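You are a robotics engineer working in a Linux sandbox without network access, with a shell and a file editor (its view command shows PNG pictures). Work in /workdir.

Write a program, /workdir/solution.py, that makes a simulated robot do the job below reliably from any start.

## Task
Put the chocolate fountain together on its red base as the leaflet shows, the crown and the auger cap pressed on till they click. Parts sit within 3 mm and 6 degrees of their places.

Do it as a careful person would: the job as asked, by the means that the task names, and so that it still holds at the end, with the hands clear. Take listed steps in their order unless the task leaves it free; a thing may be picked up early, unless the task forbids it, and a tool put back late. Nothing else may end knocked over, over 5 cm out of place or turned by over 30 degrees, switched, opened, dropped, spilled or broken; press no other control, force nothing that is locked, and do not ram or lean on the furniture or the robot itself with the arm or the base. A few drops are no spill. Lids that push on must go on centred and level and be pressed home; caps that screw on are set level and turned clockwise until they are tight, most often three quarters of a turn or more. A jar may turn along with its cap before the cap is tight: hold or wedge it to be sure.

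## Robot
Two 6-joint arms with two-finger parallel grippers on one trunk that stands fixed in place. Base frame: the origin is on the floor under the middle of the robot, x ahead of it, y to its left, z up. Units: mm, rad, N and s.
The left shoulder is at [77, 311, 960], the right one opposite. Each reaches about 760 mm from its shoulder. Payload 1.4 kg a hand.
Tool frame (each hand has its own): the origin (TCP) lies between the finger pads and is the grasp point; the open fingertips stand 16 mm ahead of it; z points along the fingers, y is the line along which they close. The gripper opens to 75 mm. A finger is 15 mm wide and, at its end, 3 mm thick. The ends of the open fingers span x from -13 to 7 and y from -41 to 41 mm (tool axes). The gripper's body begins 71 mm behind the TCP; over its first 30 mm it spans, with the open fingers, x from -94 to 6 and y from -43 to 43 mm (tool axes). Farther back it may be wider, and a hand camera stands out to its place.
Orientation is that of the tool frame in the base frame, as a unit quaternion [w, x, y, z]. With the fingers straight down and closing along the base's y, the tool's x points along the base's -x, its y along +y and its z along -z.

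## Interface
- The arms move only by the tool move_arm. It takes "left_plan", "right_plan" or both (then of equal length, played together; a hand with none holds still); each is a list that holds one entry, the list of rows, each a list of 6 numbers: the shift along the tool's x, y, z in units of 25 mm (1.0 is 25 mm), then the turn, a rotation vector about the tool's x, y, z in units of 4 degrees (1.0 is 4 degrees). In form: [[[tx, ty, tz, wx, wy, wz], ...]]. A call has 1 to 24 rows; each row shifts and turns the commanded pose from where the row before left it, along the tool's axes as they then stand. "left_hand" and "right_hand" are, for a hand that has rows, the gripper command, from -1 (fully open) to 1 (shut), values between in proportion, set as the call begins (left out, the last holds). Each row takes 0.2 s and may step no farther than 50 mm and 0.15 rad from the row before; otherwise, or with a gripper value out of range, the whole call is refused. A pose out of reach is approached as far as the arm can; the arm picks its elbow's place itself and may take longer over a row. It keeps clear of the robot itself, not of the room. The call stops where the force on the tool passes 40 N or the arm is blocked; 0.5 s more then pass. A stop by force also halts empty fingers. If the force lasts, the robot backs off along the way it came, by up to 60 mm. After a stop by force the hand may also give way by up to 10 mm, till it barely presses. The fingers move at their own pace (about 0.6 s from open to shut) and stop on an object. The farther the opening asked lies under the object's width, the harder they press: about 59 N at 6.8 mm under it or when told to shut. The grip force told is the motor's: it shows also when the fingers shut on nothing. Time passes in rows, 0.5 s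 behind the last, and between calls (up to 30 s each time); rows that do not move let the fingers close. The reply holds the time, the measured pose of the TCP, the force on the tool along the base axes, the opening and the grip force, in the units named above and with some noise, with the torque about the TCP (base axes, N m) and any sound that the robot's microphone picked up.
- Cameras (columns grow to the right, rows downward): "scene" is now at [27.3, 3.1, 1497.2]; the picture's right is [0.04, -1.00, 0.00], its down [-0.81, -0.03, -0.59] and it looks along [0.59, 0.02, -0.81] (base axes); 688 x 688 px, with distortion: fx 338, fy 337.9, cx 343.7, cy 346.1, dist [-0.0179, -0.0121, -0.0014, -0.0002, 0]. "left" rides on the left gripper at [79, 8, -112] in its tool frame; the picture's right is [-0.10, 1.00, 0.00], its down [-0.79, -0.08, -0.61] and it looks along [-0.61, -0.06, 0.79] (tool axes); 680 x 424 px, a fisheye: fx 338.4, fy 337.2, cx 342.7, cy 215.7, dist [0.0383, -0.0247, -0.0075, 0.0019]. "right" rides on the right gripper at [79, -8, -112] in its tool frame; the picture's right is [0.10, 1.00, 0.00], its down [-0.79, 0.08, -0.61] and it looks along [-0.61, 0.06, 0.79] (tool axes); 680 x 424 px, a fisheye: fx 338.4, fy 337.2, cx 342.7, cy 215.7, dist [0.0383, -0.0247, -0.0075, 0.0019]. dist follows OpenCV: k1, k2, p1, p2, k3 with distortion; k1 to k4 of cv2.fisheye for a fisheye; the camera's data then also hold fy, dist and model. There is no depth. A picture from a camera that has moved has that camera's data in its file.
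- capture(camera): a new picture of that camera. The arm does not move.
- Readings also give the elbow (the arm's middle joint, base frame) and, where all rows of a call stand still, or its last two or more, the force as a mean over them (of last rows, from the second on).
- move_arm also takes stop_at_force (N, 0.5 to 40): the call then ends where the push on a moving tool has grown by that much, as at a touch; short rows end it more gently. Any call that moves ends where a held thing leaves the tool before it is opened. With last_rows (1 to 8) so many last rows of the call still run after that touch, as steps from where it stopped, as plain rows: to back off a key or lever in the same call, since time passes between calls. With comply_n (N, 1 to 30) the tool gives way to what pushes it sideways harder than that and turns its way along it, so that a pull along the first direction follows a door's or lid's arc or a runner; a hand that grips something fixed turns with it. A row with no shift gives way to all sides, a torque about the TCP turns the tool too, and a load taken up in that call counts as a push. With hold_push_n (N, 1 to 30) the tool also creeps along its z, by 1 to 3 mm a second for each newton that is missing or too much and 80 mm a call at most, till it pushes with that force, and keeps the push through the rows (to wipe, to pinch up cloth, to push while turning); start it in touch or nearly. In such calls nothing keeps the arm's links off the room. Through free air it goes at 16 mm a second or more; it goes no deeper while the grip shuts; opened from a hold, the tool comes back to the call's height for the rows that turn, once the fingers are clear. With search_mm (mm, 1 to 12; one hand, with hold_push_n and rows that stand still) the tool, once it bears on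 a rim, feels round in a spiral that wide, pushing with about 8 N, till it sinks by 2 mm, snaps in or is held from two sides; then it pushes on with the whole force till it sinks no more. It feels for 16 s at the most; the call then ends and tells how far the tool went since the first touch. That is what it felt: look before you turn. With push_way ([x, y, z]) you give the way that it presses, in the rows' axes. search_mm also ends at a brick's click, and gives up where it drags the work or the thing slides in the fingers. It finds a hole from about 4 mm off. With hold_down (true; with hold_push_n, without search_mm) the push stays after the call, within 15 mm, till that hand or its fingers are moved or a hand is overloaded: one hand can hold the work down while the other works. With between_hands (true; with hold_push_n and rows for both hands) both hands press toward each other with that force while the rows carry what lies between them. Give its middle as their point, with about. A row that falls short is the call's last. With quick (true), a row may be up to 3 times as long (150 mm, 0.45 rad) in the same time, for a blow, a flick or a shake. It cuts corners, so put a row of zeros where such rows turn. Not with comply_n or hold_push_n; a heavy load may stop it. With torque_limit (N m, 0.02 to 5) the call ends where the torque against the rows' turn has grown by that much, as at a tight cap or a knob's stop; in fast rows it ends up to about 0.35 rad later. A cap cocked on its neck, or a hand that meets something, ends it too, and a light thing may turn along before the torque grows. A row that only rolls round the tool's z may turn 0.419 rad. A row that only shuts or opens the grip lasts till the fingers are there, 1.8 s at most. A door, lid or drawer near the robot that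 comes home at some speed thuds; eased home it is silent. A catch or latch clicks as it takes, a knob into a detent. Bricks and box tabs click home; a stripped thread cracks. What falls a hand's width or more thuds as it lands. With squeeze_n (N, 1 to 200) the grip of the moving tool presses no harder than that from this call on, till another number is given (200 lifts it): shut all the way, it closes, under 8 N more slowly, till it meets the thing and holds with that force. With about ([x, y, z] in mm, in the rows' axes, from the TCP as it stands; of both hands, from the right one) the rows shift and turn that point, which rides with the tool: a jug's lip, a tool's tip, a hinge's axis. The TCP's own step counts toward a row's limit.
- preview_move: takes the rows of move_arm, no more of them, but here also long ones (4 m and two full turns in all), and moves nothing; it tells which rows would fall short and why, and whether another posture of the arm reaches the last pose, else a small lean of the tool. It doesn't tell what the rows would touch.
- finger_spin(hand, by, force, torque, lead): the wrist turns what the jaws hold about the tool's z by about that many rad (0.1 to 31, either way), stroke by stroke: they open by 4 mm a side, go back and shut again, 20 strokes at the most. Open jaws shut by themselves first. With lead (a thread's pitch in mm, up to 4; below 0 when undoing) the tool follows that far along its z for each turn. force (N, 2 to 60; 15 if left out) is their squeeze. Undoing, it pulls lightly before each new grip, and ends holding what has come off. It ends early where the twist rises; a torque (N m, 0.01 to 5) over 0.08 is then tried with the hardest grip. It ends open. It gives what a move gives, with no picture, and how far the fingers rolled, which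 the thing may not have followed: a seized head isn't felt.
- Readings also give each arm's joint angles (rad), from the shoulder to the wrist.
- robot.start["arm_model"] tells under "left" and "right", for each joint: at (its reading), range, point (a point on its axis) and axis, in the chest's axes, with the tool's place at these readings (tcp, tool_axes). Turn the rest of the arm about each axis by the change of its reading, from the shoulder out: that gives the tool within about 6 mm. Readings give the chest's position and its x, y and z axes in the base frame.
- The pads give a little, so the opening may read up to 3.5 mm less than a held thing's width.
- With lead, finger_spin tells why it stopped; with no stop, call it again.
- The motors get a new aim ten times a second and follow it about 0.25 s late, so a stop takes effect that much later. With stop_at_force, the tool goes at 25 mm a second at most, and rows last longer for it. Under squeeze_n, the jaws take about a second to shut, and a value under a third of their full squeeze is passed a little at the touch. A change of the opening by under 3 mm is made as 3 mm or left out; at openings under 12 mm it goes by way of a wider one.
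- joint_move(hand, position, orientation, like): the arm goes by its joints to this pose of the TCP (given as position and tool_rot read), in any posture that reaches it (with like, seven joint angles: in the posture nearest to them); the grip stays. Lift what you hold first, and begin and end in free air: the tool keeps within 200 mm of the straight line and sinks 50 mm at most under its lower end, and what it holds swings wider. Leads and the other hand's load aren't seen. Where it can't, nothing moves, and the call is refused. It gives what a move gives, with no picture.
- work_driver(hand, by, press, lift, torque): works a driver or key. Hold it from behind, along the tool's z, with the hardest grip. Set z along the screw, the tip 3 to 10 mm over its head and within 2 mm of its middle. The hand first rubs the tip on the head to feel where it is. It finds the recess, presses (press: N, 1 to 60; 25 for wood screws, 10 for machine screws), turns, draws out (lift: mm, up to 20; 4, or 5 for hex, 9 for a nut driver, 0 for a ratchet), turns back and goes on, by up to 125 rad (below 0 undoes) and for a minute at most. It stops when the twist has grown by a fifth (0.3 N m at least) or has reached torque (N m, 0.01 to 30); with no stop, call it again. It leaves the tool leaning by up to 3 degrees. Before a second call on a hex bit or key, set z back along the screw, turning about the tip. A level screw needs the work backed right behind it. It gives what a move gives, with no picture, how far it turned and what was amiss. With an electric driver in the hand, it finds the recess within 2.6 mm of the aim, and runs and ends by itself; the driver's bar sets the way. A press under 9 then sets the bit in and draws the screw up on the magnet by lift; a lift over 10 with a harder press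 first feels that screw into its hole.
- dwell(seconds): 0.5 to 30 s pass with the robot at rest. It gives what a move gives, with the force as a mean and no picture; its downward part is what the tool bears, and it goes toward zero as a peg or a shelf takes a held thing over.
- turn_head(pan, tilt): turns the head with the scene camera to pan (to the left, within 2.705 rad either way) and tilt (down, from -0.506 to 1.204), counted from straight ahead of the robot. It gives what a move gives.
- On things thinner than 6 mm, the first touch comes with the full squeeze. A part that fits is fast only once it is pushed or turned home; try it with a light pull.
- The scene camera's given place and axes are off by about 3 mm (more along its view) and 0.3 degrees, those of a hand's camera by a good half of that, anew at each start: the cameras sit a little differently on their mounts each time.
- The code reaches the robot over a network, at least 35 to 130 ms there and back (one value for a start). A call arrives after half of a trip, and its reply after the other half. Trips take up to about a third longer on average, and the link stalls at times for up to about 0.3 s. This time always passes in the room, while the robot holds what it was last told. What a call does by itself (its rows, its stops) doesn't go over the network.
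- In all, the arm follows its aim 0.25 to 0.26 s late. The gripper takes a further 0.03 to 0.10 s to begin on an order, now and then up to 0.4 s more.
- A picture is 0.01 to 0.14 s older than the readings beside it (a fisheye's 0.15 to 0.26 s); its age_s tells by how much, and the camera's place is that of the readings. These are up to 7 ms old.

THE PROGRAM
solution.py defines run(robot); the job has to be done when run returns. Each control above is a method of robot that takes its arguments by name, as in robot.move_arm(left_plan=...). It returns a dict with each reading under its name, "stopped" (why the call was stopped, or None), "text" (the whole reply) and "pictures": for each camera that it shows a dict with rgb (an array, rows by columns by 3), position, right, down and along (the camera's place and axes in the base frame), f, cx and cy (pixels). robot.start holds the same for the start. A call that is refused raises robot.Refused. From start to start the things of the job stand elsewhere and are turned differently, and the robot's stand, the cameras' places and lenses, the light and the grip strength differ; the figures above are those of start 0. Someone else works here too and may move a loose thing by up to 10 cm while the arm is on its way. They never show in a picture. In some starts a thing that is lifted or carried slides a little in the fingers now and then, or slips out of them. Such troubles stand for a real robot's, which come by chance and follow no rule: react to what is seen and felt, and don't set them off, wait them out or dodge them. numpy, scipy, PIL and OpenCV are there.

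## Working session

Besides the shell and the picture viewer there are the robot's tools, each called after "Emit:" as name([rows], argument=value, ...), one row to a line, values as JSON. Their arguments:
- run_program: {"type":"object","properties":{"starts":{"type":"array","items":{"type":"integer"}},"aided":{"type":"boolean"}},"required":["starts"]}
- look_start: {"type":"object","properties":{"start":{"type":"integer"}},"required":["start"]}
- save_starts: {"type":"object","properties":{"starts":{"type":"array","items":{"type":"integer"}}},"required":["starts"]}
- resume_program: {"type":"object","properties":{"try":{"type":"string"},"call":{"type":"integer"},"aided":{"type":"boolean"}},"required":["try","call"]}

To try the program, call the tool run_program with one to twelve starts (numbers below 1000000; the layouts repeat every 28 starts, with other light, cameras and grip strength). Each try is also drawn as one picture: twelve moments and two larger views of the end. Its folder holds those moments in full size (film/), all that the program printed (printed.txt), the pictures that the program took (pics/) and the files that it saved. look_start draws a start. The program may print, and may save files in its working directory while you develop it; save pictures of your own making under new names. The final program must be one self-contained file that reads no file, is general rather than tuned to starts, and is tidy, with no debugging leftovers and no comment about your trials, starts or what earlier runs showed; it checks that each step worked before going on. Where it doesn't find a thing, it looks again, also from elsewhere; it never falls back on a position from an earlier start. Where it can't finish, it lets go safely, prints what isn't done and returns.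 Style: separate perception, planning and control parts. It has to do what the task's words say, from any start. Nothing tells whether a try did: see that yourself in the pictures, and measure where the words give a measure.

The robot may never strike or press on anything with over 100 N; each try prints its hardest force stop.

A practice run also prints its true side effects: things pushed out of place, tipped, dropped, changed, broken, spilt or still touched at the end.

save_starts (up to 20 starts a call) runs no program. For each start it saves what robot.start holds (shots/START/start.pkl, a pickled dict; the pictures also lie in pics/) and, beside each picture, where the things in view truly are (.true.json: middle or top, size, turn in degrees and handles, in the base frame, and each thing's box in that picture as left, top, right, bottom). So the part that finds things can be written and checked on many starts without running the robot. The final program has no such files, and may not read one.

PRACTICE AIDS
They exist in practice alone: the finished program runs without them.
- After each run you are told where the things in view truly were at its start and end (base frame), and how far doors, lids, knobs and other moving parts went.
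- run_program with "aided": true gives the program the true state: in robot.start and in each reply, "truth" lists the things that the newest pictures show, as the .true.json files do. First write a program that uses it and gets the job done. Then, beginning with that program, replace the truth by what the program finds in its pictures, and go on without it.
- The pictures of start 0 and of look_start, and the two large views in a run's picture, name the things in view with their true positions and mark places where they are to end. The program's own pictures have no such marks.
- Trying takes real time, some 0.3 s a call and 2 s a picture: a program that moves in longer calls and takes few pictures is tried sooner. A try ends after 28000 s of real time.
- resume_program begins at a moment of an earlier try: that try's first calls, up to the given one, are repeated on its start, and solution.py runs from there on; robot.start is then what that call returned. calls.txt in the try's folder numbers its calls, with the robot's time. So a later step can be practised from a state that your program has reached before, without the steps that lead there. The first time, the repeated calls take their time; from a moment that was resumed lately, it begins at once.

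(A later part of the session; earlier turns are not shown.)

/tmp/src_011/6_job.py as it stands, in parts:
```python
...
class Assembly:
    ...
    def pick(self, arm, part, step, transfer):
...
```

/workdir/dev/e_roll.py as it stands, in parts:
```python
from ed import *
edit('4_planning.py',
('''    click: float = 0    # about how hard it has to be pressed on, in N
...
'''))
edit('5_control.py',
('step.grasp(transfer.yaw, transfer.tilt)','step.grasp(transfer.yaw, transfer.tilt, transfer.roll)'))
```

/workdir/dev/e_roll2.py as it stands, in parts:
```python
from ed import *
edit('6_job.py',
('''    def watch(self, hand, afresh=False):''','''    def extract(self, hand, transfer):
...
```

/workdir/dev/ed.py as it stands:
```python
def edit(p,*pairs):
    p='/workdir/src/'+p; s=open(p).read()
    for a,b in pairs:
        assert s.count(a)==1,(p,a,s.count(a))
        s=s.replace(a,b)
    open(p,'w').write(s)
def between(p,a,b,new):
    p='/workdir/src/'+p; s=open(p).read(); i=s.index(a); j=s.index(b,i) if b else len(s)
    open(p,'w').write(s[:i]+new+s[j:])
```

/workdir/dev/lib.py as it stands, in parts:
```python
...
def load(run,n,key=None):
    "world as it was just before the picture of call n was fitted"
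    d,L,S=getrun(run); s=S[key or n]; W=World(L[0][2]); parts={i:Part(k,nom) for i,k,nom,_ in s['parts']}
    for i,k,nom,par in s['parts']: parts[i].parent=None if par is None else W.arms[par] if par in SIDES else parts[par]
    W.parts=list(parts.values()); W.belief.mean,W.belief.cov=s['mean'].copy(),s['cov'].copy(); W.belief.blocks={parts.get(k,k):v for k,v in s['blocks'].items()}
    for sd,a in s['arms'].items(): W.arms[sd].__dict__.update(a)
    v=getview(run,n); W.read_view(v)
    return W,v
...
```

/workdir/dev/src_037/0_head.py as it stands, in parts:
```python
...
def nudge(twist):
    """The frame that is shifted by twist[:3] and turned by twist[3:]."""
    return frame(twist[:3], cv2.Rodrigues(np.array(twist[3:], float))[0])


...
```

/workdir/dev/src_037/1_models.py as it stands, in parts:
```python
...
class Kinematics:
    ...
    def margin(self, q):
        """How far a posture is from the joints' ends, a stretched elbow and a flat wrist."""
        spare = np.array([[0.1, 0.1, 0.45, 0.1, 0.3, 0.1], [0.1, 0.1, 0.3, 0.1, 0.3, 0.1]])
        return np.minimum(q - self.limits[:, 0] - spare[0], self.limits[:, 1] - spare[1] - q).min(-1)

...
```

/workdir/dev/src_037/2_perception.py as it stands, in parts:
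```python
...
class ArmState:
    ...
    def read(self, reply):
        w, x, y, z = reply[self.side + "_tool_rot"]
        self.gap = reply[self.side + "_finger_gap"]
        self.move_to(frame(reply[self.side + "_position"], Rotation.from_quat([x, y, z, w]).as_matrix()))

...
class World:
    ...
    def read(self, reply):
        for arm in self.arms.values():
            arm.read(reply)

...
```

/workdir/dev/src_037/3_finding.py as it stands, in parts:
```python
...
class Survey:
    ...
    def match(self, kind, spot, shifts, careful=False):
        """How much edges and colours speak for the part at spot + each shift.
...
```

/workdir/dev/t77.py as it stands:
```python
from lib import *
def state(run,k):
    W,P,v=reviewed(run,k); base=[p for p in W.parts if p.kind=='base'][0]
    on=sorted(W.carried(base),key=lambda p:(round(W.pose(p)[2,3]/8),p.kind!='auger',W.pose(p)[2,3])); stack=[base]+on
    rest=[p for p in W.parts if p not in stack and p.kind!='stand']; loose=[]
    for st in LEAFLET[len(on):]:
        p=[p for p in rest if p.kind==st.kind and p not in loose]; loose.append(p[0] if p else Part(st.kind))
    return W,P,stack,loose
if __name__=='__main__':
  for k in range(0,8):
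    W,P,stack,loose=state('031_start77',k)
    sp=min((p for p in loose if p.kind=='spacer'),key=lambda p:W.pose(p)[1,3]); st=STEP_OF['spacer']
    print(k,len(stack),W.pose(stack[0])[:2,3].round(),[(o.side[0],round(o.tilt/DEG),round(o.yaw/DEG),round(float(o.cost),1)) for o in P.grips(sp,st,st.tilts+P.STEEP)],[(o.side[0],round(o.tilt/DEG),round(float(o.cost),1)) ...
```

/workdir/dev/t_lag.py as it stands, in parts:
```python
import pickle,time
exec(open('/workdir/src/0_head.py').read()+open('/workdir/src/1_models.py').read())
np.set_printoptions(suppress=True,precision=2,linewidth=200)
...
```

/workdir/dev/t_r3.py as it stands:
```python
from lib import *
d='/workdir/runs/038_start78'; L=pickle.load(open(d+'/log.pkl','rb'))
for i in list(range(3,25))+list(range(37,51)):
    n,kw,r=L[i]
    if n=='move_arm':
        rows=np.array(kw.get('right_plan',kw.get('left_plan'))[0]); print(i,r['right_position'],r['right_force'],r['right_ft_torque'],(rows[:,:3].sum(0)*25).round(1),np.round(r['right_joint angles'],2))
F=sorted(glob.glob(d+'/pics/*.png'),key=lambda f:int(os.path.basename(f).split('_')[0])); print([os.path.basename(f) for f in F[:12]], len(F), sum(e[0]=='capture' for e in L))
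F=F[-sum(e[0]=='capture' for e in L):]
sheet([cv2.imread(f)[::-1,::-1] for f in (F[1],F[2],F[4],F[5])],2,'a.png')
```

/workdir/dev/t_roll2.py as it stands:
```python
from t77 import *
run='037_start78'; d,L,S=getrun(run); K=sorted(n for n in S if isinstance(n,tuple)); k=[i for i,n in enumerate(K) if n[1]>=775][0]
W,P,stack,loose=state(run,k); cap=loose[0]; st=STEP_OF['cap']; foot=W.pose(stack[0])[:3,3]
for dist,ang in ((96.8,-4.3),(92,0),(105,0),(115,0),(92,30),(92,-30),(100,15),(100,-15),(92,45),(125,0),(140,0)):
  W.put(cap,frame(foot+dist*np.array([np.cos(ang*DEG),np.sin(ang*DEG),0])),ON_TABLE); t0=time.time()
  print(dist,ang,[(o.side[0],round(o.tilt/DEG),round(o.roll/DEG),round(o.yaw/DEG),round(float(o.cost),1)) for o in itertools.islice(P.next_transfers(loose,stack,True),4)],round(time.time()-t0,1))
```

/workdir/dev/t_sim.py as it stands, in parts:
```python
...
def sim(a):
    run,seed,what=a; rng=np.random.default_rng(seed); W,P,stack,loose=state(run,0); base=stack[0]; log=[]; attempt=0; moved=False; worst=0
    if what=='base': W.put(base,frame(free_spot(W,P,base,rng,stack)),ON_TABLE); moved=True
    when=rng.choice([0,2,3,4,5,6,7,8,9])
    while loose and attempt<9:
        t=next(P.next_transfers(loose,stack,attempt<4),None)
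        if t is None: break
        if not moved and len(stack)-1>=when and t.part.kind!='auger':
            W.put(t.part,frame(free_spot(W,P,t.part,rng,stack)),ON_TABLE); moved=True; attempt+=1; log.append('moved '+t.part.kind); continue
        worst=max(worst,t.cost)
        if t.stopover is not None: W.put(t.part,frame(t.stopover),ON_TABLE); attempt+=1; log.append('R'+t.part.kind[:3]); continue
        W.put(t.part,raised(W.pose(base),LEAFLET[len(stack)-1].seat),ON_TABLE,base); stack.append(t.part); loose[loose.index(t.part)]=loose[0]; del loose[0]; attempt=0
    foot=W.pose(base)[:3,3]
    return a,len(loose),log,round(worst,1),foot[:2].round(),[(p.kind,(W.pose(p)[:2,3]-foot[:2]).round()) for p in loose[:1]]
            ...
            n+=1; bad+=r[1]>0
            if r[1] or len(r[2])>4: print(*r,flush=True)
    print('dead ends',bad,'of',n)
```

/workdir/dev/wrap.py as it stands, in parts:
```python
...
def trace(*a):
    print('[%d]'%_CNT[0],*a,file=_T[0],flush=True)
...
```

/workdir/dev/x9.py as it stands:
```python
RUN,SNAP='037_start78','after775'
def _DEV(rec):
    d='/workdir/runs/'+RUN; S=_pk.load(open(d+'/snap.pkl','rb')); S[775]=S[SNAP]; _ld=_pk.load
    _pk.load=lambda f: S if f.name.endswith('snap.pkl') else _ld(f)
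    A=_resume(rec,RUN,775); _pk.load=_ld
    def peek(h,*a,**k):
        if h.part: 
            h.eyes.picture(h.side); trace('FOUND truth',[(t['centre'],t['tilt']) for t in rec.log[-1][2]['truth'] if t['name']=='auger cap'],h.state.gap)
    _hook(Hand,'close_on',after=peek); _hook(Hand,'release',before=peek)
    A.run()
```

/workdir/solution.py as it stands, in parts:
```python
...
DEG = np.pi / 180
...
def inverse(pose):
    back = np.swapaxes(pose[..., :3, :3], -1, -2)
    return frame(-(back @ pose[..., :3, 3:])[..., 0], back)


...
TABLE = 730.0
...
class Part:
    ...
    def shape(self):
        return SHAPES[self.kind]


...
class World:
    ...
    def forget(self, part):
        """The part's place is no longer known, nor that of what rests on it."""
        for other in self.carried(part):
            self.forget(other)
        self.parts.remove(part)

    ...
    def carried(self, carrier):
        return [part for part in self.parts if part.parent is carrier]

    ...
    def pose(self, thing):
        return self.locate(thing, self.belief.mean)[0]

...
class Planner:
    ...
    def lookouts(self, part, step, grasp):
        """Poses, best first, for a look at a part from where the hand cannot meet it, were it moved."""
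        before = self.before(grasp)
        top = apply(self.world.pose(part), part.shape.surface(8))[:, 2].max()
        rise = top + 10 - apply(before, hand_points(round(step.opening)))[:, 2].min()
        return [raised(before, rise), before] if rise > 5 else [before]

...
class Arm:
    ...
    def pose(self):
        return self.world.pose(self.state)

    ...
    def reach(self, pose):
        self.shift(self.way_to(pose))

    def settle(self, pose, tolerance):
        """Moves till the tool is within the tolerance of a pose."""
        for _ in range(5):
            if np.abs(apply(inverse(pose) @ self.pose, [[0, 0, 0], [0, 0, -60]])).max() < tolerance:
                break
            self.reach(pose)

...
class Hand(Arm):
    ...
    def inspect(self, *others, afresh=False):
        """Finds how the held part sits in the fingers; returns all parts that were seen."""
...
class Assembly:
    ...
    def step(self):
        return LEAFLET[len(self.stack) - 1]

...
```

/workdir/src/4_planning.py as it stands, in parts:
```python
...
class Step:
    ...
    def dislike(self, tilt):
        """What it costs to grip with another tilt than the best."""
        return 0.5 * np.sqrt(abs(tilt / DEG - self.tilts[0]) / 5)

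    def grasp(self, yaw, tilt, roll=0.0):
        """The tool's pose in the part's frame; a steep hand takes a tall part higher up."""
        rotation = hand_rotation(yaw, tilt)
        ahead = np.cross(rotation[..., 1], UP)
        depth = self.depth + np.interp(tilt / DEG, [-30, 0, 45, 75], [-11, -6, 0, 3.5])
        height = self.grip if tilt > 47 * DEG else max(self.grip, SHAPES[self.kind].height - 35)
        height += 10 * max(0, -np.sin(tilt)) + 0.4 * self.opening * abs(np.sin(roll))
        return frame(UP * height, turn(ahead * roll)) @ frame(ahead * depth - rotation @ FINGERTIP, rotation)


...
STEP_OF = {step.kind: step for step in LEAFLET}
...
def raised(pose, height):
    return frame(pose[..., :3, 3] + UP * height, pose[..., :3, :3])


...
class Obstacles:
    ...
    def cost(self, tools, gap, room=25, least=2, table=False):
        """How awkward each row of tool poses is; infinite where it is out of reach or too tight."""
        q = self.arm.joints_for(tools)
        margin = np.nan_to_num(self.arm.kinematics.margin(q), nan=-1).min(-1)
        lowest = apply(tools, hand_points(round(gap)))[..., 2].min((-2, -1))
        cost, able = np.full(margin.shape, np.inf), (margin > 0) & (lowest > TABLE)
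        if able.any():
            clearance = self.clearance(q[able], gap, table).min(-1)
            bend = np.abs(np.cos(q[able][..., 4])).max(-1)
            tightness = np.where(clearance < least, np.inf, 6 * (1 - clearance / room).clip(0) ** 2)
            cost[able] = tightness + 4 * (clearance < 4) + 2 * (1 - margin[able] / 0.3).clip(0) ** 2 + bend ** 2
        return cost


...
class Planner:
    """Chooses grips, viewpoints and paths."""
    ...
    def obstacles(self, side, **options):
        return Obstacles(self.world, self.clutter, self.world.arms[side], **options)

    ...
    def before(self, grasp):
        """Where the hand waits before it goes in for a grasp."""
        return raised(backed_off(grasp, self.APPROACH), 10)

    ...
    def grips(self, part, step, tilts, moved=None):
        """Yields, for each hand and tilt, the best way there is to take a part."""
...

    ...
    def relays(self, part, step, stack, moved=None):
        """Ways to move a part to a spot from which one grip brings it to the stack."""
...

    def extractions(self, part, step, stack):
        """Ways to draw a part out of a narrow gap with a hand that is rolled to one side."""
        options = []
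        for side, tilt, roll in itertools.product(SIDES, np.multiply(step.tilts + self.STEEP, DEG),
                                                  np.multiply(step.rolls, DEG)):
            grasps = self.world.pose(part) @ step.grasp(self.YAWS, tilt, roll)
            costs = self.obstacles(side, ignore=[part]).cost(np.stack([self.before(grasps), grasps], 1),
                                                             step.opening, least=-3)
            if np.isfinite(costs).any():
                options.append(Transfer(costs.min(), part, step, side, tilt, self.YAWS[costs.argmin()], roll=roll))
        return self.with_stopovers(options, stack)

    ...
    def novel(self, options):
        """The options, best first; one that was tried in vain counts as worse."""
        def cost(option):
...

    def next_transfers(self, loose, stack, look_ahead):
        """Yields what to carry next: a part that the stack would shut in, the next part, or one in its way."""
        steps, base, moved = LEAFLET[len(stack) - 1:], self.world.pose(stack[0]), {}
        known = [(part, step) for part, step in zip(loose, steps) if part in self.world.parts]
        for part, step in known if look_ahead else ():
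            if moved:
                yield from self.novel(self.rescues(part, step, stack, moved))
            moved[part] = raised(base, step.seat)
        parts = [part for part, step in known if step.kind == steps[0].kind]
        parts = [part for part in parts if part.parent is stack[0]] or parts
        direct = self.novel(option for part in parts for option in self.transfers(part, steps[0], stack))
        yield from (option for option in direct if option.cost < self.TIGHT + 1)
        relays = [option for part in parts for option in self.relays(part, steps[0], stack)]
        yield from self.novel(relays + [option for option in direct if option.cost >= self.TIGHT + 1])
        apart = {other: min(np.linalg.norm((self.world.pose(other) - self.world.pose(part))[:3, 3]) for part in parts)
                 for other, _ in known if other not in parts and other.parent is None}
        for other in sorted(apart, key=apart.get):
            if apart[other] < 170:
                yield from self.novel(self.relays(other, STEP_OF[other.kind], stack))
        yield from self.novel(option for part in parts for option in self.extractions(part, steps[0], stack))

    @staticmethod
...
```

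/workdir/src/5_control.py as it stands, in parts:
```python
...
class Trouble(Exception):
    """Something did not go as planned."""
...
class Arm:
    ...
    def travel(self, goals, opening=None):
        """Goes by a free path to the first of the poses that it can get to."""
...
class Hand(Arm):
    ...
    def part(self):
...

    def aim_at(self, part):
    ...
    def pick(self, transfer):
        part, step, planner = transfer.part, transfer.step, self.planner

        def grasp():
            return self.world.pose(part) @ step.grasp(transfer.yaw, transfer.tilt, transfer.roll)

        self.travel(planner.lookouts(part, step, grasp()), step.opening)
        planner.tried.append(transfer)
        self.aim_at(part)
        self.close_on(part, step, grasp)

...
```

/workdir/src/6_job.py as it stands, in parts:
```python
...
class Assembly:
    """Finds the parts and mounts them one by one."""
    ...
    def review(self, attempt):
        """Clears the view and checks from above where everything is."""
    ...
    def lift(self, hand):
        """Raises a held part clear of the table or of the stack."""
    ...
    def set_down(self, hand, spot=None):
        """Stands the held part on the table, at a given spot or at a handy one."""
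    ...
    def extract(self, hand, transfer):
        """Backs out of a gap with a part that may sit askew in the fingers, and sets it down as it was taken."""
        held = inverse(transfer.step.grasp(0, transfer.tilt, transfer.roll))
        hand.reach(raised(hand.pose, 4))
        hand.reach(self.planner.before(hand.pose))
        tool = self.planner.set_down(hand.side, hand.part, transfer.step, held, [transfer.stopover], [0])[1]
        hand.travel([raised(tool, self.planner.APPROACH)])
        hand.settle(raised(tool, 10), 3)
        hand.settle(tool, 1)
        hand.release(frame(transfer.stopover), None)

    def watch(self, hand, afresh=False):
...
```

```bash
cd /workdir/dev; export OMP_NUM_THREADS=1 OPENBLAS_NUM_THREADS=1; python3 - <<'E'
from t77 import *
W,P,stack,loose=state('037_start78',0); print(W.arms['right'].kinematics.limits)
from ed import *
edit('1_models.py',('[0.1, 0.1, 0.45, 0.1, 0.3, 0.1]','[0.1, 0.1, 0.52, 0.1, 0.3, 0.1]'))
E
sed -i 's/,(92,45),(125,0),(140,0))/)/' t_roll2.py; python3 t_roll2.py
```

```text
[[-2.58  3.02]
 [-1.54  2.06]
 [ 0.03  3.05]
 [-1.54  1.54]
 [ 0.03  3.11]
 [-2.06  2.06]]
96.8 -4.3 [('r', 48, 25, 72, 12.4), ('r', 43, 25, 72, 14.7), ('l', 48, -25, -78, 15.8), ('r', -30, 25, -54, 15.9)] 9.4
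92 0 [('r', 48, 25, 78, 15.4), ('l', 48, -25, -78, 15.5), ('r', -30, 25, -54, 16.0), ('l', -30, -25, 48, 17.8)] 9.7
105 0 [('r', 48, 25, 72, 11.6), ('l', 48, -25, -72, 12.5), ('r', 20, 25, 18, 13.8), ('l', 20, -25, -24, 13.8)] 15.7
115 0 [('l', -30, 0, 84, 14.5), ('r', -30, 0, -84, 14.6), ('r', 48, 25, 66, 6.1), ('l', 48, -25, -72, 6.4)] 22.0
92 30 [('l', -30, 0, 66, 15.5), ('l', -30, -25, 48, 8.3), ('l', -18, -25, 30, 8.5), ('l', 0, -25, 18, 8.8)] 22.9
92 -30 [('r', -30, 0, -72, 13.7), ('r', -18, 25, -30, 5.7), ('r', -30, 25, -48, 7.0), ('r', 0, 25, -18, 7.5)] 11.4
100 15 [('l', 48, -25, -72, 6.2), ('l', 43, -25, -72, 7.1), ('l', 38, -25, -66, 7.8), ('l', 36, -25, -66, 8.2)] 18.8
100 -15 [('r', 48, 25, 72, 5.2), ('r', 43, 25, 72, 6.3), ('r', -30, 25, -54, 7.1), ('r', 38, 25, 66, 7.6)] 6.8
```

```bash
cd /workdir/dev; export OMP_NUM_THREADS=1 OPENBLAS_NUM_THREADS=1; python3 - <<'E'
from ed import *
edit('1_models.py',('[0.1, 0.1, 0.52, 0.1, 0.3, 0.1]','[0.1, 0.1, 0.59, 0.1, 0.3, 0.1]'))
E
python3 t_roll2.py; sed -i "s/log.append('R'+t.part.kind\[:3\])/log.append(('X' if t.roll else 'R')+t.part.kind[:3])/; s/if r\[1\] or len(r\[2\])>4:/if r[1] or len(r[2])>4 or 'Xcap' in r[2]:/" t_sim.py; (timeout 3000 python3 t_sim.py part 0 8 > sim1.txt 2>&1 &) ; sleep 420; cat sim1.txt
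```

```text
96.8 -4.3 [('r', 48, 25, 72, 12.5), ('r', -30, 25, -54, 15.9), ('l', 48, -25, -78, 16.6), ('l', -30, -25, 48, 18.4)] 10.0
92 0 [('r', -30, 25, -54, 16.0), ('l', 48, -25, -78, 16.0), ('l', -30, -25, 48, 18.0)] 10.3
105 0 [('r', 48, 25, 72, 12.1), ('l', 48, -25, -72, 12.5), ('l', 20, -25, -24, 13.8), ('r', 20, 25, 18, 14.0)] 17.2
115 0 [('l', -30, 0, 84, 14.5), ('r', -30, 0, -84, 15.2), ('r', 48, 25, 66, 6.2), ('l', 48, -25, -72, 6.8)] 22.9
92 30 [('l', -30, -25, 48, 8.3), ('l', -18, -25, 36, 8.5), ('l', 0, -25, 18, 8.8), ('l', 48, -25, -60, 12.4)] 19.7
92 -30 [('r', -30, 0, -72, 13.9), ('r', -18, 25, -30, 6.2), ('r', -30, 25, -48, 7.0), ('r', 0, 25, -18, 7.5)] 11.8
100 15 [('l', 48, -25, -72, 6.2), ('l', 43, -25, -72, 7.5), ('l', 38, -25, -66, 7.9), ('l', 36, -25, -66, 8.7)] 19.5
100 -15 [('r', 48, 25, 72, 5.2), ('r', 43, 25, 66, 6.6), ('r', -30, 25, -54, 7.1), ('r', 38, 25, 66, 8.2)] 6.7
28
```

```bash
cd /workdir/dev; export OMP_NUM_THREADS=1 OPENBLAS_NUM_THREADS=1; cat > t_shift.py <<'E'
from lib import *
import re
out=[]
for d in sorted(glob.glob('/workdir/runs/03[23]*')):
    S=pickle.load(open(d+'/snap.pkl','rb')); T=open(d+'/trace.txt').read().splitlines()
    def place(s,kind,near):
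        ps=[(nom@nudge(s['mean'][s['blocks'][i]]))[:3,3] for i,k,nom,par in s['parts'] if k==kind and par is None]
        return min(ps,key=lambda p:np.linalg.norm(p-near)) if ps else None
    for j,l in enumerate(T):
        m=re.match(r'\[(\d+)\] PICK (.*) (-?\d+),(-?\d+),(\d+) ',l)
        if not m or m[2]=='auger': continue
        n=[int(re.match(r'\[(\d+)\]',x)[1]) for x in T[j:j+8] if ' see ' in x and ' see sc' not in x]; n=sorted(set(n))
        if len(n)<2 or any('TROUBLE' in x for x in T[j:j+6]): continue
        near=np.array([float(m[k]) for k in (3,4,5)]); a,b=place(S[n[0]],m[2],near),place(S[n[1]],m[2],near)
        if a is not None and b is not None: out.append((np.linalg.norm(a-b).round(1),os.path.basename(d),m[2],n[0]))
out.sort(reverse=True); print(len(out),out[:8],out[len(out)//2])
E
python3 t_shift.py; cat sim1.txt
```

```text
226 [(np.float64(2.5), '033_start94', 'cap', 688), (np.float64(1.8), '033_start96', 'cap', 627), (np.float64(1.7), '032_start79', 'cap', 608), (np.float64(1.6), '032_start84', 'tower', 167), (np.float64(1.5), '032_start70', 'cap', 620), (np.float64(1.1), '032_start77', 'spacer', 486), (np.float64(0.8), '033_start89', 'basin', 36), (np.float64(0.8), '033_start86', 'cap', 719)] (np.float64(0.0), '033_start94', 'spacer', 437)
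28
```

```bash
cd /workdir/dev; python3 - <<'E'
from ed import *
edit('5_control.py',('''        self.travel(planner.lookouts(part, step, grasp()), step.opening)
        planner.tried.append(transfer)
        self.aim_at(part)
''','''        planned = grasp()
        self.travel(planner.lookouts(part, step, planned), step.opening)
        planner.tried.append(transfer)
        self.aim_at(part)
        if np.linalg.norm((grasp() - planned)[:3, 3]) > 6:
            raise Trouble(f"the {part.kind} has shifted")
'''))
E
cd ..; ./build.sh dev; cat dev/resume.py dev/x9.py >> solution.py
```

```text
2238 solution.py
```

Emit:
resume_program(try="037_start78", call=775, aided=true)

```text
start 78: the program ran to its end; ended at 1393 s after 199 calls; force stops 0; side effects: none; picture: runs/039_start78/film.png
truly, at the start (base frame, mm): fountain base middle [417.0, 43.0, 772.0], turned -84.0 degrees; fountain basin middle [462.0, 239.0, 745.0], turned -92.0 degrees; fountain auger middle [544.0, -215.0, 819.0], turned -85.0 degrees; fountain tower middle [532.0, -122.0, 797.0], turned 52.0 degrees; large tier middle [276.0, 240.0, 743.0], turned 98.0 degrees; tier spacer middle [277.0, 85.0, 738.0], turned -176.0 degrees; medium tier middle [423.0, -122.0, 743.0], turned 114.0 degrees; tier spacer middle [238.0, -52.0, 738.0], turned -138.0 degrees; small tier middle [400.0, -280.0, 743.0], turned 12.0 degrees; fountain crown middle [281.0, -171.0, 742.0], turned -40.0 degrees; auger cap middle [558.0, 73.0, 742.0], turned 74.0 degrees; pump spring middle [300.0, 383.0, 768.0], turned -90.0 degrees; peg stand middle [544.0, -215.0, 741.0], turned -85.0 degrees; pump plunger middle [410.0, 363.0, 774.0], turned -90.0 degrees; pump barrel middle [500.0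, 362.0, 794.0], turned -90.0 degrees; small parts board middle [300.0, 413.0, 742.0], turned -90.0 degrees
truly, at the end (base frame, mm): fountain base middle [418.0, 43.0, 772.0], turned -84.0 degrees; fountain basin middle [417.0, 43.0, 803.0], turned -163.0 degrees; fountain auger middle [417.0, 44.0, 881.0], turned -43.0 degrees; fountain tower middle [416.0, 43.0, 869.0], turned 80.0 degrees; large tier middle [416.0, 44.0, 849.0], turned 139.0 degrees; medium tier middle [416.0, 43.0, 880.0], turned 89.0 degrees; small tier middle [417.0, 44.0, 912.0], turned 69.0 degrees; fountain crown middle [416.0, 43.0, 938.0], turned -26.0 degrees; auger cap middle [500.0, 21.0, 742.0], turned 53.0 degrees; pump spring middle [300.0, 383.0, 768.0], turned -90.0 degrees; valve ball middle [300.0, 443.0, 749.0], turned -90.0 degrees; green tea towel middle [377.0, -458.0, 747.0], its own corners [[356.0, -369.0, 731.0], [315.0, -425.0, 731.0], [450.0, -537.0, 731.0], [475.0, -411.0, 732.0]], 27% lying open; small parts board middle [300.0, 413.0, 742.0], turned -90.0 degrees; pump plunger middle [410.0, 363.0, 774.0], turned -90.0 degrees; sauce crock middle [410.0, 573.0, 782.0], turned -90.0 degrees; pump barrel middle [500.0, 362.0, 794.0], turned -90.0 degrees
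Trouble: the fingers missed the cap
Trouble: the cap has shifted
Trouble: the cap is not where it was
Trouble: the cap is not where it was
Trouble: cannot find: cap
Trouble: cannot find: cap
Trouble: cannot find: cap
Trouble: cannot find: cap
Trouble: cannot find: cap
Not mounted: cap
wall 368 cpu 70
```

```bash
cd /workdir; head -50 runs/039_start78/trace.txt | cut -c1-170; cat dev/sim1.txt
```

```text
[1]    see sc bsn:102 cro:81 sml:78 lar:84 stn:94 med:97 bas:93 aug:89
[1] FOUND bas 419,46,730 stn 544,-213,730 cap 515,38,730
[1] PICK cap 515,38,730 right tilt 48 yaw 72 cost 12.5 RELAY to 520,-88,730
[3]  travel right 526,-7,794 yaw 71 tilt 52
[4]    see ri cap:100
[11]    see ri cap:100
[22]  grip right 0 gap 0.0 at 522.1,34.9,761.5 lead -0.5,-2.4,-1.3
[22] TROUBLE in close_on : the fingers missed the cap
[22] WITHDRAW left 38.2
[23]  grip left 75.0 gap 74.9 at 322.7,447.7,1006.2 lead 0.0,0.0,0.0
[23] WITHDRAW right 0.0
[24]  grip right 38.0 gap 38.0 at 522.0,33.6,759.5 lead 0.0,0.0,0.0
[27]  travel right 324,-451,1011 yaw 10 tilt 23
[28]    see sc bsn:103 cro:82 sml:72 lar:84 stn:94 med:87 bas:96 aug:89
[28] PICK cap 516,38,730 right tilt 48 yaw 72 cost 12.3 RELAY to 520,-88,730
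[30]  travel right 522,-12,792 yaw 71 tilt 52
[31]    see ri cap:100/s22
[31] TROUBLE in pick : the cap has shifted
[31] WITHDRAW left 74.9
[31] WITHDRAW right 38.0
[34]  travel right 322,-451,1013 yaw 10 tilt 23
[35]    see sc bsn:104 cro:82 sml:72 lar:84 stn:94 med:87 bas:93 aug:89
[35] FOUND cap 502,25,730
[35] PICK cap 502,25,730 right tilt 0 yaw -12 cost 13.5 RELAY to 376,-136,730
[37]  travel right 502,-5,806 yaw -12 tilt 25
[38]    see ri 
[38]    see ri 
[38] TROUBLE in aim_at : the cap is not where it was
[38] WITHDRAW left 74.9
[38] WITHDRAW right 38.0
[41]  travel right 325,-452,1012 yaw 10 tilt 23
[42]    see sc bsn:104 cro:81 sml:72 lar:84 stn:94 med:87 bas:96 aug:89
[44]  travel left 305,164,944 yaw -42 tilt 22
[45]    see le bsn:85 sml:78 med:85 lar:70 bas:99 stn:82 cro:81
[47]  travel left 301,-111,903 yaw 6 tilt 22
[48]    see le bsn:92 bas:85 lar:79 med:81 stn:96 sml:88
[50]  travel left 278,-38,944 yaw -30 tilt 22
[51]    see le bsn:90 cro:74 sml:88 med:85 lar:93 bas:92 stn:98 aug:76
[53]  travel left 473,251,907 yaw -90 tilt 21
[54]    see le bsn:74 lar:71 bas:85 stn:93 med:100
[56]  travel left 324,449,1008 yaw -11 tilt 23
[56]    see sc bsn:105 cro:80 sml:72 lar:84 stn:94 med:87 bas:96 aug:89
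[56] PICK cap 502,25,730 right tilt 0 yaw -12 cost 13.3 RELAY to 376,-136,730
[58]  travel right 500,-9,805 yaw -12 tilt 24
[59]    see ri 
[59]    see ri 
[59] TROUBLE in aim_at : the cap is not where it was
[59] WITHDRAW left 74.9
[59] WITHDRAW right 38.0
[62]  travel right 321,-451,1013 yaw 10 tilt 23
28
```

```bash
cd /workdir/dev; export OMP_NUM_THREADS=1 OPENBLAS_NUM_THREADS=1; sed -i 's/038_start78/039_start78/; s/+list(range(37,51))//; s/^F=sorted.*//; s/^F=F.*//; s/^sheet.*//' t_r3.py; python3 t_r3.py; python3 - <<'E'
import pickle
L=pickle.load(open('/workdir/runs/039_start78/log.pkl','rb'))
for i in (12,13,14,15): print(L[i][2]['time'],L[i][2]['right_tool_rot'],len(L[i][1]['right_plan'][0]),[round(x,2) for x in L[i][1]['right_plan'][0][0]])
print(L[14][2]['text'])
E
```

```text
3 [525.9, -4.0, 793.3] [-3.3, -0.8, -0.5] [-0.01, -0.06, 0.0] [-248.9  173.7  479.4] [ 0.37  1.16  0.    0.94  0.68  0.72 -0.56]
5 [522.5, -1.9, 788.0] [1.6, 0.5, -0.1] [-0.01, 0.03, 0.01] [1.2 2.8 3. ] [ 0.37  1.16  0.    0.97  0.65  0.71 -0.56]
6 [521.4, -0.5, 789.1] [1.2, 0.1, 0.0] [-0.02, -0.01, -0.01] [-3.1  2.  -1.7] [ 0.37  1.15  0.    0.97  0.65  0.71 -0.56]
7 [521.5, -0.6, 792.5] [-0.9, -0.5, -0.6] [0.01, 0.04, -0.04] [-2.3  0.3 -2.4] [ 0.37  1.15  0.    0.96  0.67  0.71 -0.56]
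8 [522.5, -0.5, 794.0] [-1.7, -0.9, -1.1] [0.03, -0.02, -0.02] [ 0.1 -1.  -0.1] [ 0.37  1.15  0.    0.95  0.68  0.71 -0.56]
9 [523.3, -0.5, 792.1] [-0.3, 0.5, 0.0] [0.01, -0.02, 0.02] [ 1.5 -1.   0.4] [ 0.37  1.15  0.    0.96  0.66  0.71 -0.56]
10 [523.4, 23.8, 772.1] [0.2, -0.2, 1.3] [0.01, 0.02, 0.08] [ 7.1 -4.1 36.1] [ 0.41  1.21  0.    0.94  0.56  0.72 -0.49]
12 [517.8, 33.3, 752.0] [-2.8, -0.6, -0.5] [0.02, -0.01, 0.06] [ 6.6 -1.3 18.5] [ 0.44  1.27  0.    0.9   0.56  0.74 -0.47]
13 [521.6, 34.7, 755.3] [-2.4, -0.8, 0.2] [0.03, 0.04, 0.01] [-4.6  0.  -1.7] [ 0.44  1.27  0.    0.87  0.56  0.74 -0.47]
14 [520.0, 34.4, 753.7] [1.2, 1.4, 0.2] [0.0, 0.02, -0.02] [ 0.2  1.3 -0.8] [ 0.44  1.27  0.    0.88  0.56  0.74 -0.47]
15 [519.2, 34.4, 753.7] [1.7, 0.6, -0.5] [0.02, 0.01, 0.0] [-1.8  0.9 -1.3] [ 0.44  1.26  0.    0.9   0.55  0.74 -0.47]
16 [519.5, 33.8, 755.1] [0.1, -0.4, -0.6] [-0.02, -0.04, -0.02] [-2.4  0.3 -1.4] [ 0.44  1.26  0.    0.9   0.55  0.74 -0.47]
17 [521.6, 35.3, 757.0] [9.6, 3.0, -2.1] [0.0, 0.05, 0.03] [-0.8 -1.1 -0.2] [ 0.44  1.26  0.    0.9   0.54  0.74 -0.47]
18 [520.7, 33.7, 756.0] [-0.5, -0.2, -0.5] [-0.01, -0.02, 0.01] [ 1.9 -0.1  0.1] [ 0.43  1.26  0.    0.9   0.54  0.74 -0.47]
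19 [520.9, 32.9, 756.3] [-2.1, -0.6, 1.0] [0.0, -0.03, 0.02] [ 0.5 -1.  -0.3] [ 0.43  1.26  0.    0.9   0.55  0.74 -0.47]
20 [522.9, 33.2, 759.6] [-1.8, -1.3, 0.6] [0.0, -0.03, -0.01] [ 0.4 -1.7 -0.3] [ 0.43  1.26  0.    0.88  0.56  0.74 -0.47]
21 [523.6, 32.4, 757.0] [-0.8, 0.4, 0.0] [-0.01, -0.06, 0.0] [ 3.9 -1.4  1.6] [ 0.43  1.26  0.    0.89  0.54  0.74 -0.47]
22 [523.6, 34.5, 760.0] [-0.3, 0.1, 0.7] [0.05, -0.02, 0.01] [0. 0. 0.] [ 0.43  1.26  0.    0.89  0.54  0.72 -0.47]
23 [523.5, 34.5, 759.9] [-0.3, 0.2, 1.0] [0.07, 0.0, 0.01] [0. 0. 0.] [ 0.43  1.26  0.    0.89  0.54  0.72 -0.47]
24 [523.2, 33.3, 757.7] [-1.2, -0.5, 0.5] [0.05, 0.0, -0.02] [0. 0. 0.] [ 0.43  1.26  0.    0.89  0.54  0.73 -0.47]
1091.8 [0.199, -0.469, 0.767, 0.391] 4 [0.11, -0.02, 0.3, -0.01, 0.1, 0.03]
1093.0 [0.205, -0.47, 0.765, 0.39] 3 [-0.18, 0.0, -0.07, 0.05, -0.13, -0.13]
1094.2 [0.203, -0.47, 0.766, 0.39] 3 [0.01, 0.05, -0.03, -0.01, -0.02, -0.0]
1095.4 [0.203, -0.47, 0.765, 0.39] 3 [-0.07, 0.04, -0.05, -0.01, -0.06, -0.05]
time: 1094.2
left_position: [325.6, 438.8, 1002.5]
left_tool_rot: [0.167, 0.111, 0.979, -0.03]
left_force: [0.2, -0.4, -0.4]
left_mean force: [0.01, -0.12, -0.54]
left_ft_torque: [0.01, -0.02, 0.01]
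left_finger_gap: 38.2
left_grip_force: 0.0
left_joint angles: [-0.522, 0.01, 0.0, 1.714, 1.176, 1.326, -0.719]
left_elbow: [80.0, 311.0, 1224.0]
right_position: [520.0, 34.4, 753.7]
right_tool_rot: [0.203, -0.47, 0.766, 0.39]
right_force: [1.2, 1.4, 0.2]
right_mean force: [4.26, 1.13, -0.94]
right_ft_torque: [0.0, 0.02, -0.02]
right_finger_gap: 37.7
right_grip_force: 0.1
right_joint angles: [0.435, 1.272, 0.0, 0.883, 0.557, 0.74, -0.473]
right_elbow: [306.8, -185.0, 1038.1]
right joints allow a turn about the tool's z of: [2.618, -1.571]
chest position: [-0.1, -0.0, 960.0]
chest axes: [[1.0, 0.0, 0.0], [0.0, 1.0, 0.0], [0.0, 0.0, 1.0]]
head pan, tilt: [0.082, 1.101]
```

```bash
cd /workdir/dev; export OMP_NUM_THREADS=1 OPENBLAS_NUM_THREADS=1; cat sim1.txt; pkill -f t_sim.py; python3 - <<'E'
from ed import *
edit('1_models.py',('[0.1, 0.1, 0.59, 0.1, 0.3, 0.1]','[0.1, 0.1, 0.45, 0.1, 0.3, 0.1]'))
edit('4_planning.py',('''        height += 10 * max(0, -np.sin(tilt)) + 0.4 * self.opening * abs(np.sin(roll))
''','''        height += 10 * max(0, -np.sin(tilt)) + 5 * abs(np.sin(roll))
'''),
('''[-11, -6, 0, 3.5])
''','''[-11, -6, 0, 3.5]) - 6 * abs(np.sin(roll))
'''),
('step.opening, least=-3)','step.width + 6, least=-3)'))
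E
python3 t_roll2.py
```

```text
28
96.8 -4.3 [] 5.6
92 0 [] 5.4
105 0 [] 6.2
115 0 [('l', -30, 0, 84, 14.5), ('r', -30, 0, -84, 14.6)] 11.0
92 30 [('l', -30, 0, 66, 15.5)] 9.8
92 -30 [('r', -30, 0, -72, 13.7)] 9.9
100 15 [] 6.2
100 -15 [] 6.2
```

```bash
cd /workdir/dev; export OMP_NUM_THREADS=1 OPENBLAS_NUM_THREADS=1; python3 - <<'E'
from ed import *
edit('4_planning.py',('step.width + 6, least=-3)','step.opening, least=-3)'),('(lowest > TABLE)','(lowest > TABLE - 2)'))
E
python3 t_roll2.py; cd ..;  ./build.sh dev; cat dev/resume.py dev/x9.py >> solution.py
```

```text
96.8 -4.3 [('r', 48, 25, 78, 7.3), ('r', 43, 25, 72, 12.9), ('r', -30, 25, -54, 14.0), ('l', 48, -25, -78, 14.6)] 10.4
92 0 [('r', 48, 25, 78, 13.8), ('l', 48, -25, -78, 14.8), ('r', -30, 25, -48, 16.9), ('l', -30, -25, 54, 17.0)] 10.0
105 0 [('r', 48, 25, 72, 6.4), ('l', 48, -25, -72, 7.6), ('l', 43, -25, -72, 8.7), ('r', 43, 25, 66, 13.2)] 17.6
115 0 [('l', -30, 0, 84, 14.5), ('r', -30, 0, -84, 14.6), ('r', 48, 25, 66, 5.5), ('l', 48, -25, -72, 6.2)] 24.3
92 30 [('l', -30, 0, 66, 15.5), ('l', -18, -25, 30, 8.0), ('l', -30, -25, 48, 9.0), ('l', 43, -25, -78, 9.0)] 23.2
92 -30 [('r', -30, 0, -72, 13.7), ('r', -18, 25, -30, 6.2), ('r', -30, 25, -42, 7.2), ('r', 43, 25, 78, 7.8)] 11.0
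100 15 [('l', 48, -25, -78, 5.9), ('l', 43, -25, -72, 6.7), ('l', 36, -25, -66, 7.9), ('l', 38, -25, -66, 8.0)] 18.8
100 -15 [('r', 48, 25, 72, 5.0), ('r', 43, 25, 72, 5.5), ('r', 38, 25, 66, 6.5), ('r', 36, 25, 66, 7.7)] 6.7
2238 solution.py
```

Emit:
resume_program(try="037_start78", call=775, aided=true)

```text
start 78: the program ran to its end; ended at 1281 s after 153 calls; force stops 0; side effects: none; picture: runs/040_start78/film.png
truly, at the start (base frame, mm): fountain base middle [417.0, 43.0, 772.0], turned -84.0 degrees; fountain basin middle [462.0, 239.0, 745.0], turned -92.0 degrees; fountain auger middle [544.0, -215.0, 819.0], turned -85.0 degrees; fountain tower middle [532.0, -122.0, 797.0], turned 52.0 degrees; large tier middle [276.0, 240.0, 743.0], turned 98.0 degrees; tier spacer middle [277.0, 85.0, 738.0], turned -176.0 degrees; medium tier middle [423.0, -122.0, 743.0], turned 114.0 degrees; tier spacer middle [238.0, -52.0, 738.0], turned -138.0 degrees; small tier middle [400.0, -280.0, 743.0], turned 12.0 degrees; fountain crown middle [281.0, -171.0, 742.0], turned -40.0 degrees; auger cap middle [558.0, 73.0, 742.0], turned 74.0 degrees; pump spring middle [300.0, 383.0, 768.0], turned -90.0 degrees; peg stand middle [544.0, -215.0, 741.0], turned -85.0 degrees; pump plunger middle [410.0, 363.0, 774.0], turned -90.0 degrees; pump barrel middle [500.0, 362.0, 794.0], turned -90.0 degrees; small parts board middle [300.0, 413.0, 742.0], turned -90.0 degrees
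truly, at the end (base frame, mm): fountain base middle [418.0, 43.0, 772.0], turned -84.0 degrees; fountain basin middle [417.0, 43.0, 803.0], turned -163.0 degrees; fountain auger middle [418.0, 43.0, 881.0], turned -29.0 degrees; fountain tower middle [416.0, 43.0, 869.0], turned 80.0 degrees; large tier middle [416.0, 44.0, 849.0], turned 139.0 degrees; medium tier middle [416.0, 43.0, 880.0], turned 89.0 degrees; small tier middle [417.0, 44.0, 912.0], turned 69.0 degrees; fountain crown middle [416.0, 43.0, 938.0], turned -26.0 degrees; auger cap middle [418.0, 43.0, 961.0], turned 54.0 degrees; pump spring middle [300.0, 383.0, 768.0], turned -90.0 degrees; valve ball middle [300.0, 443.0, 749.0], turned -90.0 degrees; green tea towel middle [377.0, -458.0, 747.0], its own corners [[356.0, -369.0, 731.0], [315.0, -425.0, 731.0], [450.0, -537.0, 731.0], [475.0, -411.0, 732.0]], 27% lying open; small parts board middle [300.0, 413.0, 742.0], turned -90.0 degrees; pump plunger middle [410.0, 363.0, 774.0], turned -90.0 degrees; sauce crock middle [410.0, 573.0, 782.0], turned -90.0 degrees; pump barrel middle [500.0, 362.0, 794.0], turned -90.0 degrees
All parts are mounted.
wall 318 cpu 17
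```

```bash
cd /workdir; grep -v steer runs/040_start78/trace.txt | head -40 | cut -c1-170
```

```text
[1]    see sc bsn:102 cro:80 sml:73 lar:84 stn:94 med:97 bas:96 aug:89
[1] FOUND bas 419,46,730 stn 544,-213,730 cap 515,38,730
[1] PICK cap 515,38,730 right tilt 48 yaw 78 cost 7.3 RELAY to 520,-88,730
[3]  travel right 529,-8,790 yaw 77 tilt 52
[4]    see ri cap:100
[11]    see ri cap:100
[22]  grip right 0 gap 20.8 at 525.3,31.5,758.0 lead 2.1,-4.0,-1.8
[23] FOUND truth [([521.0, 33.0, 745.0], 17)] 20.8
[27]  travel right 516,-98,806 yaw 1 tilt 53
[38] FOUND truth [([522.0, -91.0, 745.0], 18)] 20.8
[39]  grip right 38.0 gap 37.7 at 514.5,-95.6,752.2 lead -13.0,-4.5,-17.7
[42]  travel right 323,-449,1009 yaw 10 tilt 22
[43]    see sc bsn:103 cro:80 sml:74 lar:84 stn:94 med:94 bas:93 aug:89 !cap:31
[43] FOUND cap 523,-85,730
[43] PICK cap 523,-85,730 right tilt 43 yaw 24 cost 0.8 
[45]  travel right 493,-103,799 yaw 24 tilt 43
[46]    see ri cap:100
[53]    see ri cap:78
[64]  grip right 0 gap 20.8 at 519.4,-86.6,752.1 lead 1.3,1.9,4.1
[65] FOUND truth [([521.0, -87.0, 743.0], 0)] 20.8
[69]    see ri cap:68
[69]   held 11.2,-0.1,20.0,41.6 gap 20.8 at 523.3,-84.2,773.8
[69] MOUNT cap
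[71]  travel right 419,39,1008 yaw 71 tilt 42
[73]  travel left 291,110,1025 yaw -29 tilt 41
[75]    see ri cap:100 aug:81
[75]    see le !aug:56 cap:83
[75]   held 11.7,0.0,19.2,42.0 gap 20.8 at 420.9,43.4,987.0
[79]    see ri cap:96 aug:102
[79]    see le aug:97 cap:100
[79]   held 11.8,0.0,19.1,42.1 gap 20.8 at 418.7,49.4,967.9
[86]  threaded
[90]  sunk True
[92]   push 3.0 part 417.9,46.8,949.8 ln 0.8,1.5 lead -9.3,-10.5,-21.9 F 0.2,0.0,3.7
[93]   push 6.0 part 417.5,47.5,949.6 ln 0.8,1.3 lead -15.5,-17.9,-36.0 F -0.3,-0.6,5.8
[94]   push 8.0 part 418.3,47.6,949.4 ln 0.6,1.0 lead -20.3,-23.7,-44.9 F 0.2,0.8,9.1
[95]    !! move_arm None ['heard: snap']
[95]   push 9.5 part 418.4,47.6,948.7 ln 0.7,1.1 lead -23.5,-28.6,-50.5 F -0.9,-0.3,9.6
[96]   push 0.0 part 419.2,47.7,948.2 ln 0.7,1.3 lead -4.1,-5.6,-5.3 F -1.6,-1.3,-1.0
[98]    see ri cap:84
```

```bash
cd /workdir/dev; export OMP_NUM_THREADS=1 OPENBLAS_NUM_THREADS=1; python3 - <<'E'
from ed import *
edit('4_planning.py',
('''        yield from self.novel(option for part in parts for option in self.extractions(part, steps[0], stack))
''',''),
('''        relays = [option for part in parts for option in self.relays(part, steps[0], stack)]
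''','''        relays = [option for part in parts for ways in (self.relays, self.extractions)
                  for option in ways(part, steps[0], stack)]
'''),
('''            costs = self.obstacles(side, ignore=[part]).cost(np.stack([self.before(grasps), grasps], 1),
                                                             step.opening, least=-3)
''','''            tools = np.stack([self.before(grasps), grasps], 1)
            costs = self.TIGHT + self.obstacles(side, ignore=[part]).cost(tools, step.opening, least=-3)
'''))
edit('6_job.py',('''        hand.settle(raised(tool, 10), 3)
        hand.settle(tool, 1)
''','''        hand.settle(raised(tool, 10), 3)
        hand.reach(raised(tool, 3))
        hand.reach(raised(tool, 1))
'''))
E
cat > x10.py <<'E'

# ---- dev only: park the cap behind the base first, and lose sight of it when its turn comes
_RNG=np.random.default_rng(); _ST={}
_resc=Planner.rescues; Planner.rescues=lambda s,p,*a: [] if p.kind=='cap' else _resc(s,p,*a)
_adv=Assembly.advance
def _adv2(A,attempt):
    W,P=A.world,A.planner
    if 'parked' not in _ST:
        A.review(attempt); cap=A.loose[-1]; st=STEP_OF['cap']; foot=W.pose(A.base)[:3,3]; _ST['parked']=0
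        takes=sorted(P.grips(cap,st,(48,)+P.STEEP),key=lambda o:o.cost+st.dislike(o.tilt))
        for _ in range(60):
            a=_RNG.uniform(-32,32)*DEG; r=_RNG.uniform(92,113); spot=np.r_[foot[:2]+r*np.array([np.cos(a),np.sin(a)]),TABLE]
            if min(np.linalg.norm((W.pose(p)[:3,3]-spot)[:2])-p.shape.radius for p in W.carried(None) if p is not cap)<20: continue
            ok=[o for o in takes if o.cost<6 and P.set_down(o.side,cap,st,inverse(st.grasp(0,o.tilt)),[spot],[0])[0]<9]
            if ok:
                h=A.hands[ok[0].side]; h.pick(ok[0]); A.lift(h); h.inspect(afresh=True); _ST['parked']=1; print('parked %.0f %.0f'%(r,a/DEG))
                P.tried.clear(); A.set_down(h,spot); return
        print('not parked')
    if not _ST['parked']: A.loose.clear(); A.leans=lambda:False; return
    if A.step.kind=='cap' and 'lost' not in _ST: _ST['lost']=1; W.forget(A.loose[0])
    return _adv(A,attempt)
Assembly.advance=_adv2
E
cd ..; ./build.sh dev; cat dev/x10.py >> solution.py; python3 - <<'E'
import json,glob
for s in range(28):
    t=json.load(open(sorted(glob.glob('/workdir/shots/%d/pics/*scene*.true.json'%s))[0])); t=t if isinstance(t,list) else t.get('things',t)
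    g=lambda n:[x['centre'][:2] for x in t if x['name']==n]
    print(s,g('fountain base'),g('auger cap'),end=' | ')
E
```

```text
2239 solution.py
0 [[582.0, 61.0]] [[428.0, -13.0]] | 1 [[502.0, 25.0]] [[617.0, -19.0]] | 2 [[520.0, 83.0]] [[609.0, -63.0]] | 3 [[520.0, 85.0]] [[358.0, -145.0]] | 4 [[487.0, -75.0]] [[463.0, -365.0]] | 5 [[559.0, 71.0]] [[452.0, -51.0]] | 6 [[577.0, -71.0]] [[564.0, -336.0]] | 7 [[546.0, 128.0]] [[405.0, 2.0]] | 8 [[530.0, 85.0]] [[299.0, 127.0]] | 9 [[487.0, 82.0]] [[369.0, 120.0]] | 10 [[544.0, -18.0]] [[557.0, -316.0]] | 11 [[530.0, -15.0]] [[653.0, -261.0]] | 12 [[543.0, -18.0]] [[572.0, -316.0]] | 13 [[446.0, 32.0]] [[298.0, 74.0]] | 14 [[520.0, 90.0]] [[582.0, -55.0]] | 15 [[539.0, -14.0]] [[366.0, -245.0]] | 16 [[555.0, 85.0]] [[620.0, -87.0]] | 17 [[427.0, 44.0]] [[209.0, 102.0]] | 18 [[440.0, 64.0]] [[549.0, 31.0]] | 19 [[494.0, 42.0]] [[598.0, -51.0]] | 20 [[413.0, 44.0]] [[481.0, -92.0]] | 21 [[398.0, 39.0]] [[230.0, -184.0]] | 22 [[417.0, 43.0]] [[558.0, 73.0]] | 23 [[458.0, 78.0]] [[575.0, -191.0]] | 24 [[440.0, -17.0]] [[489.0, -247.0]] | 25 [[494.0, -18.0]] [[468.0, -283.0]] | 26 [[503.0, -19.0]] [[644.0, -289.0]] | 27 [[459.0, 82.0]] [[562.0, -143.0]] | 
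```

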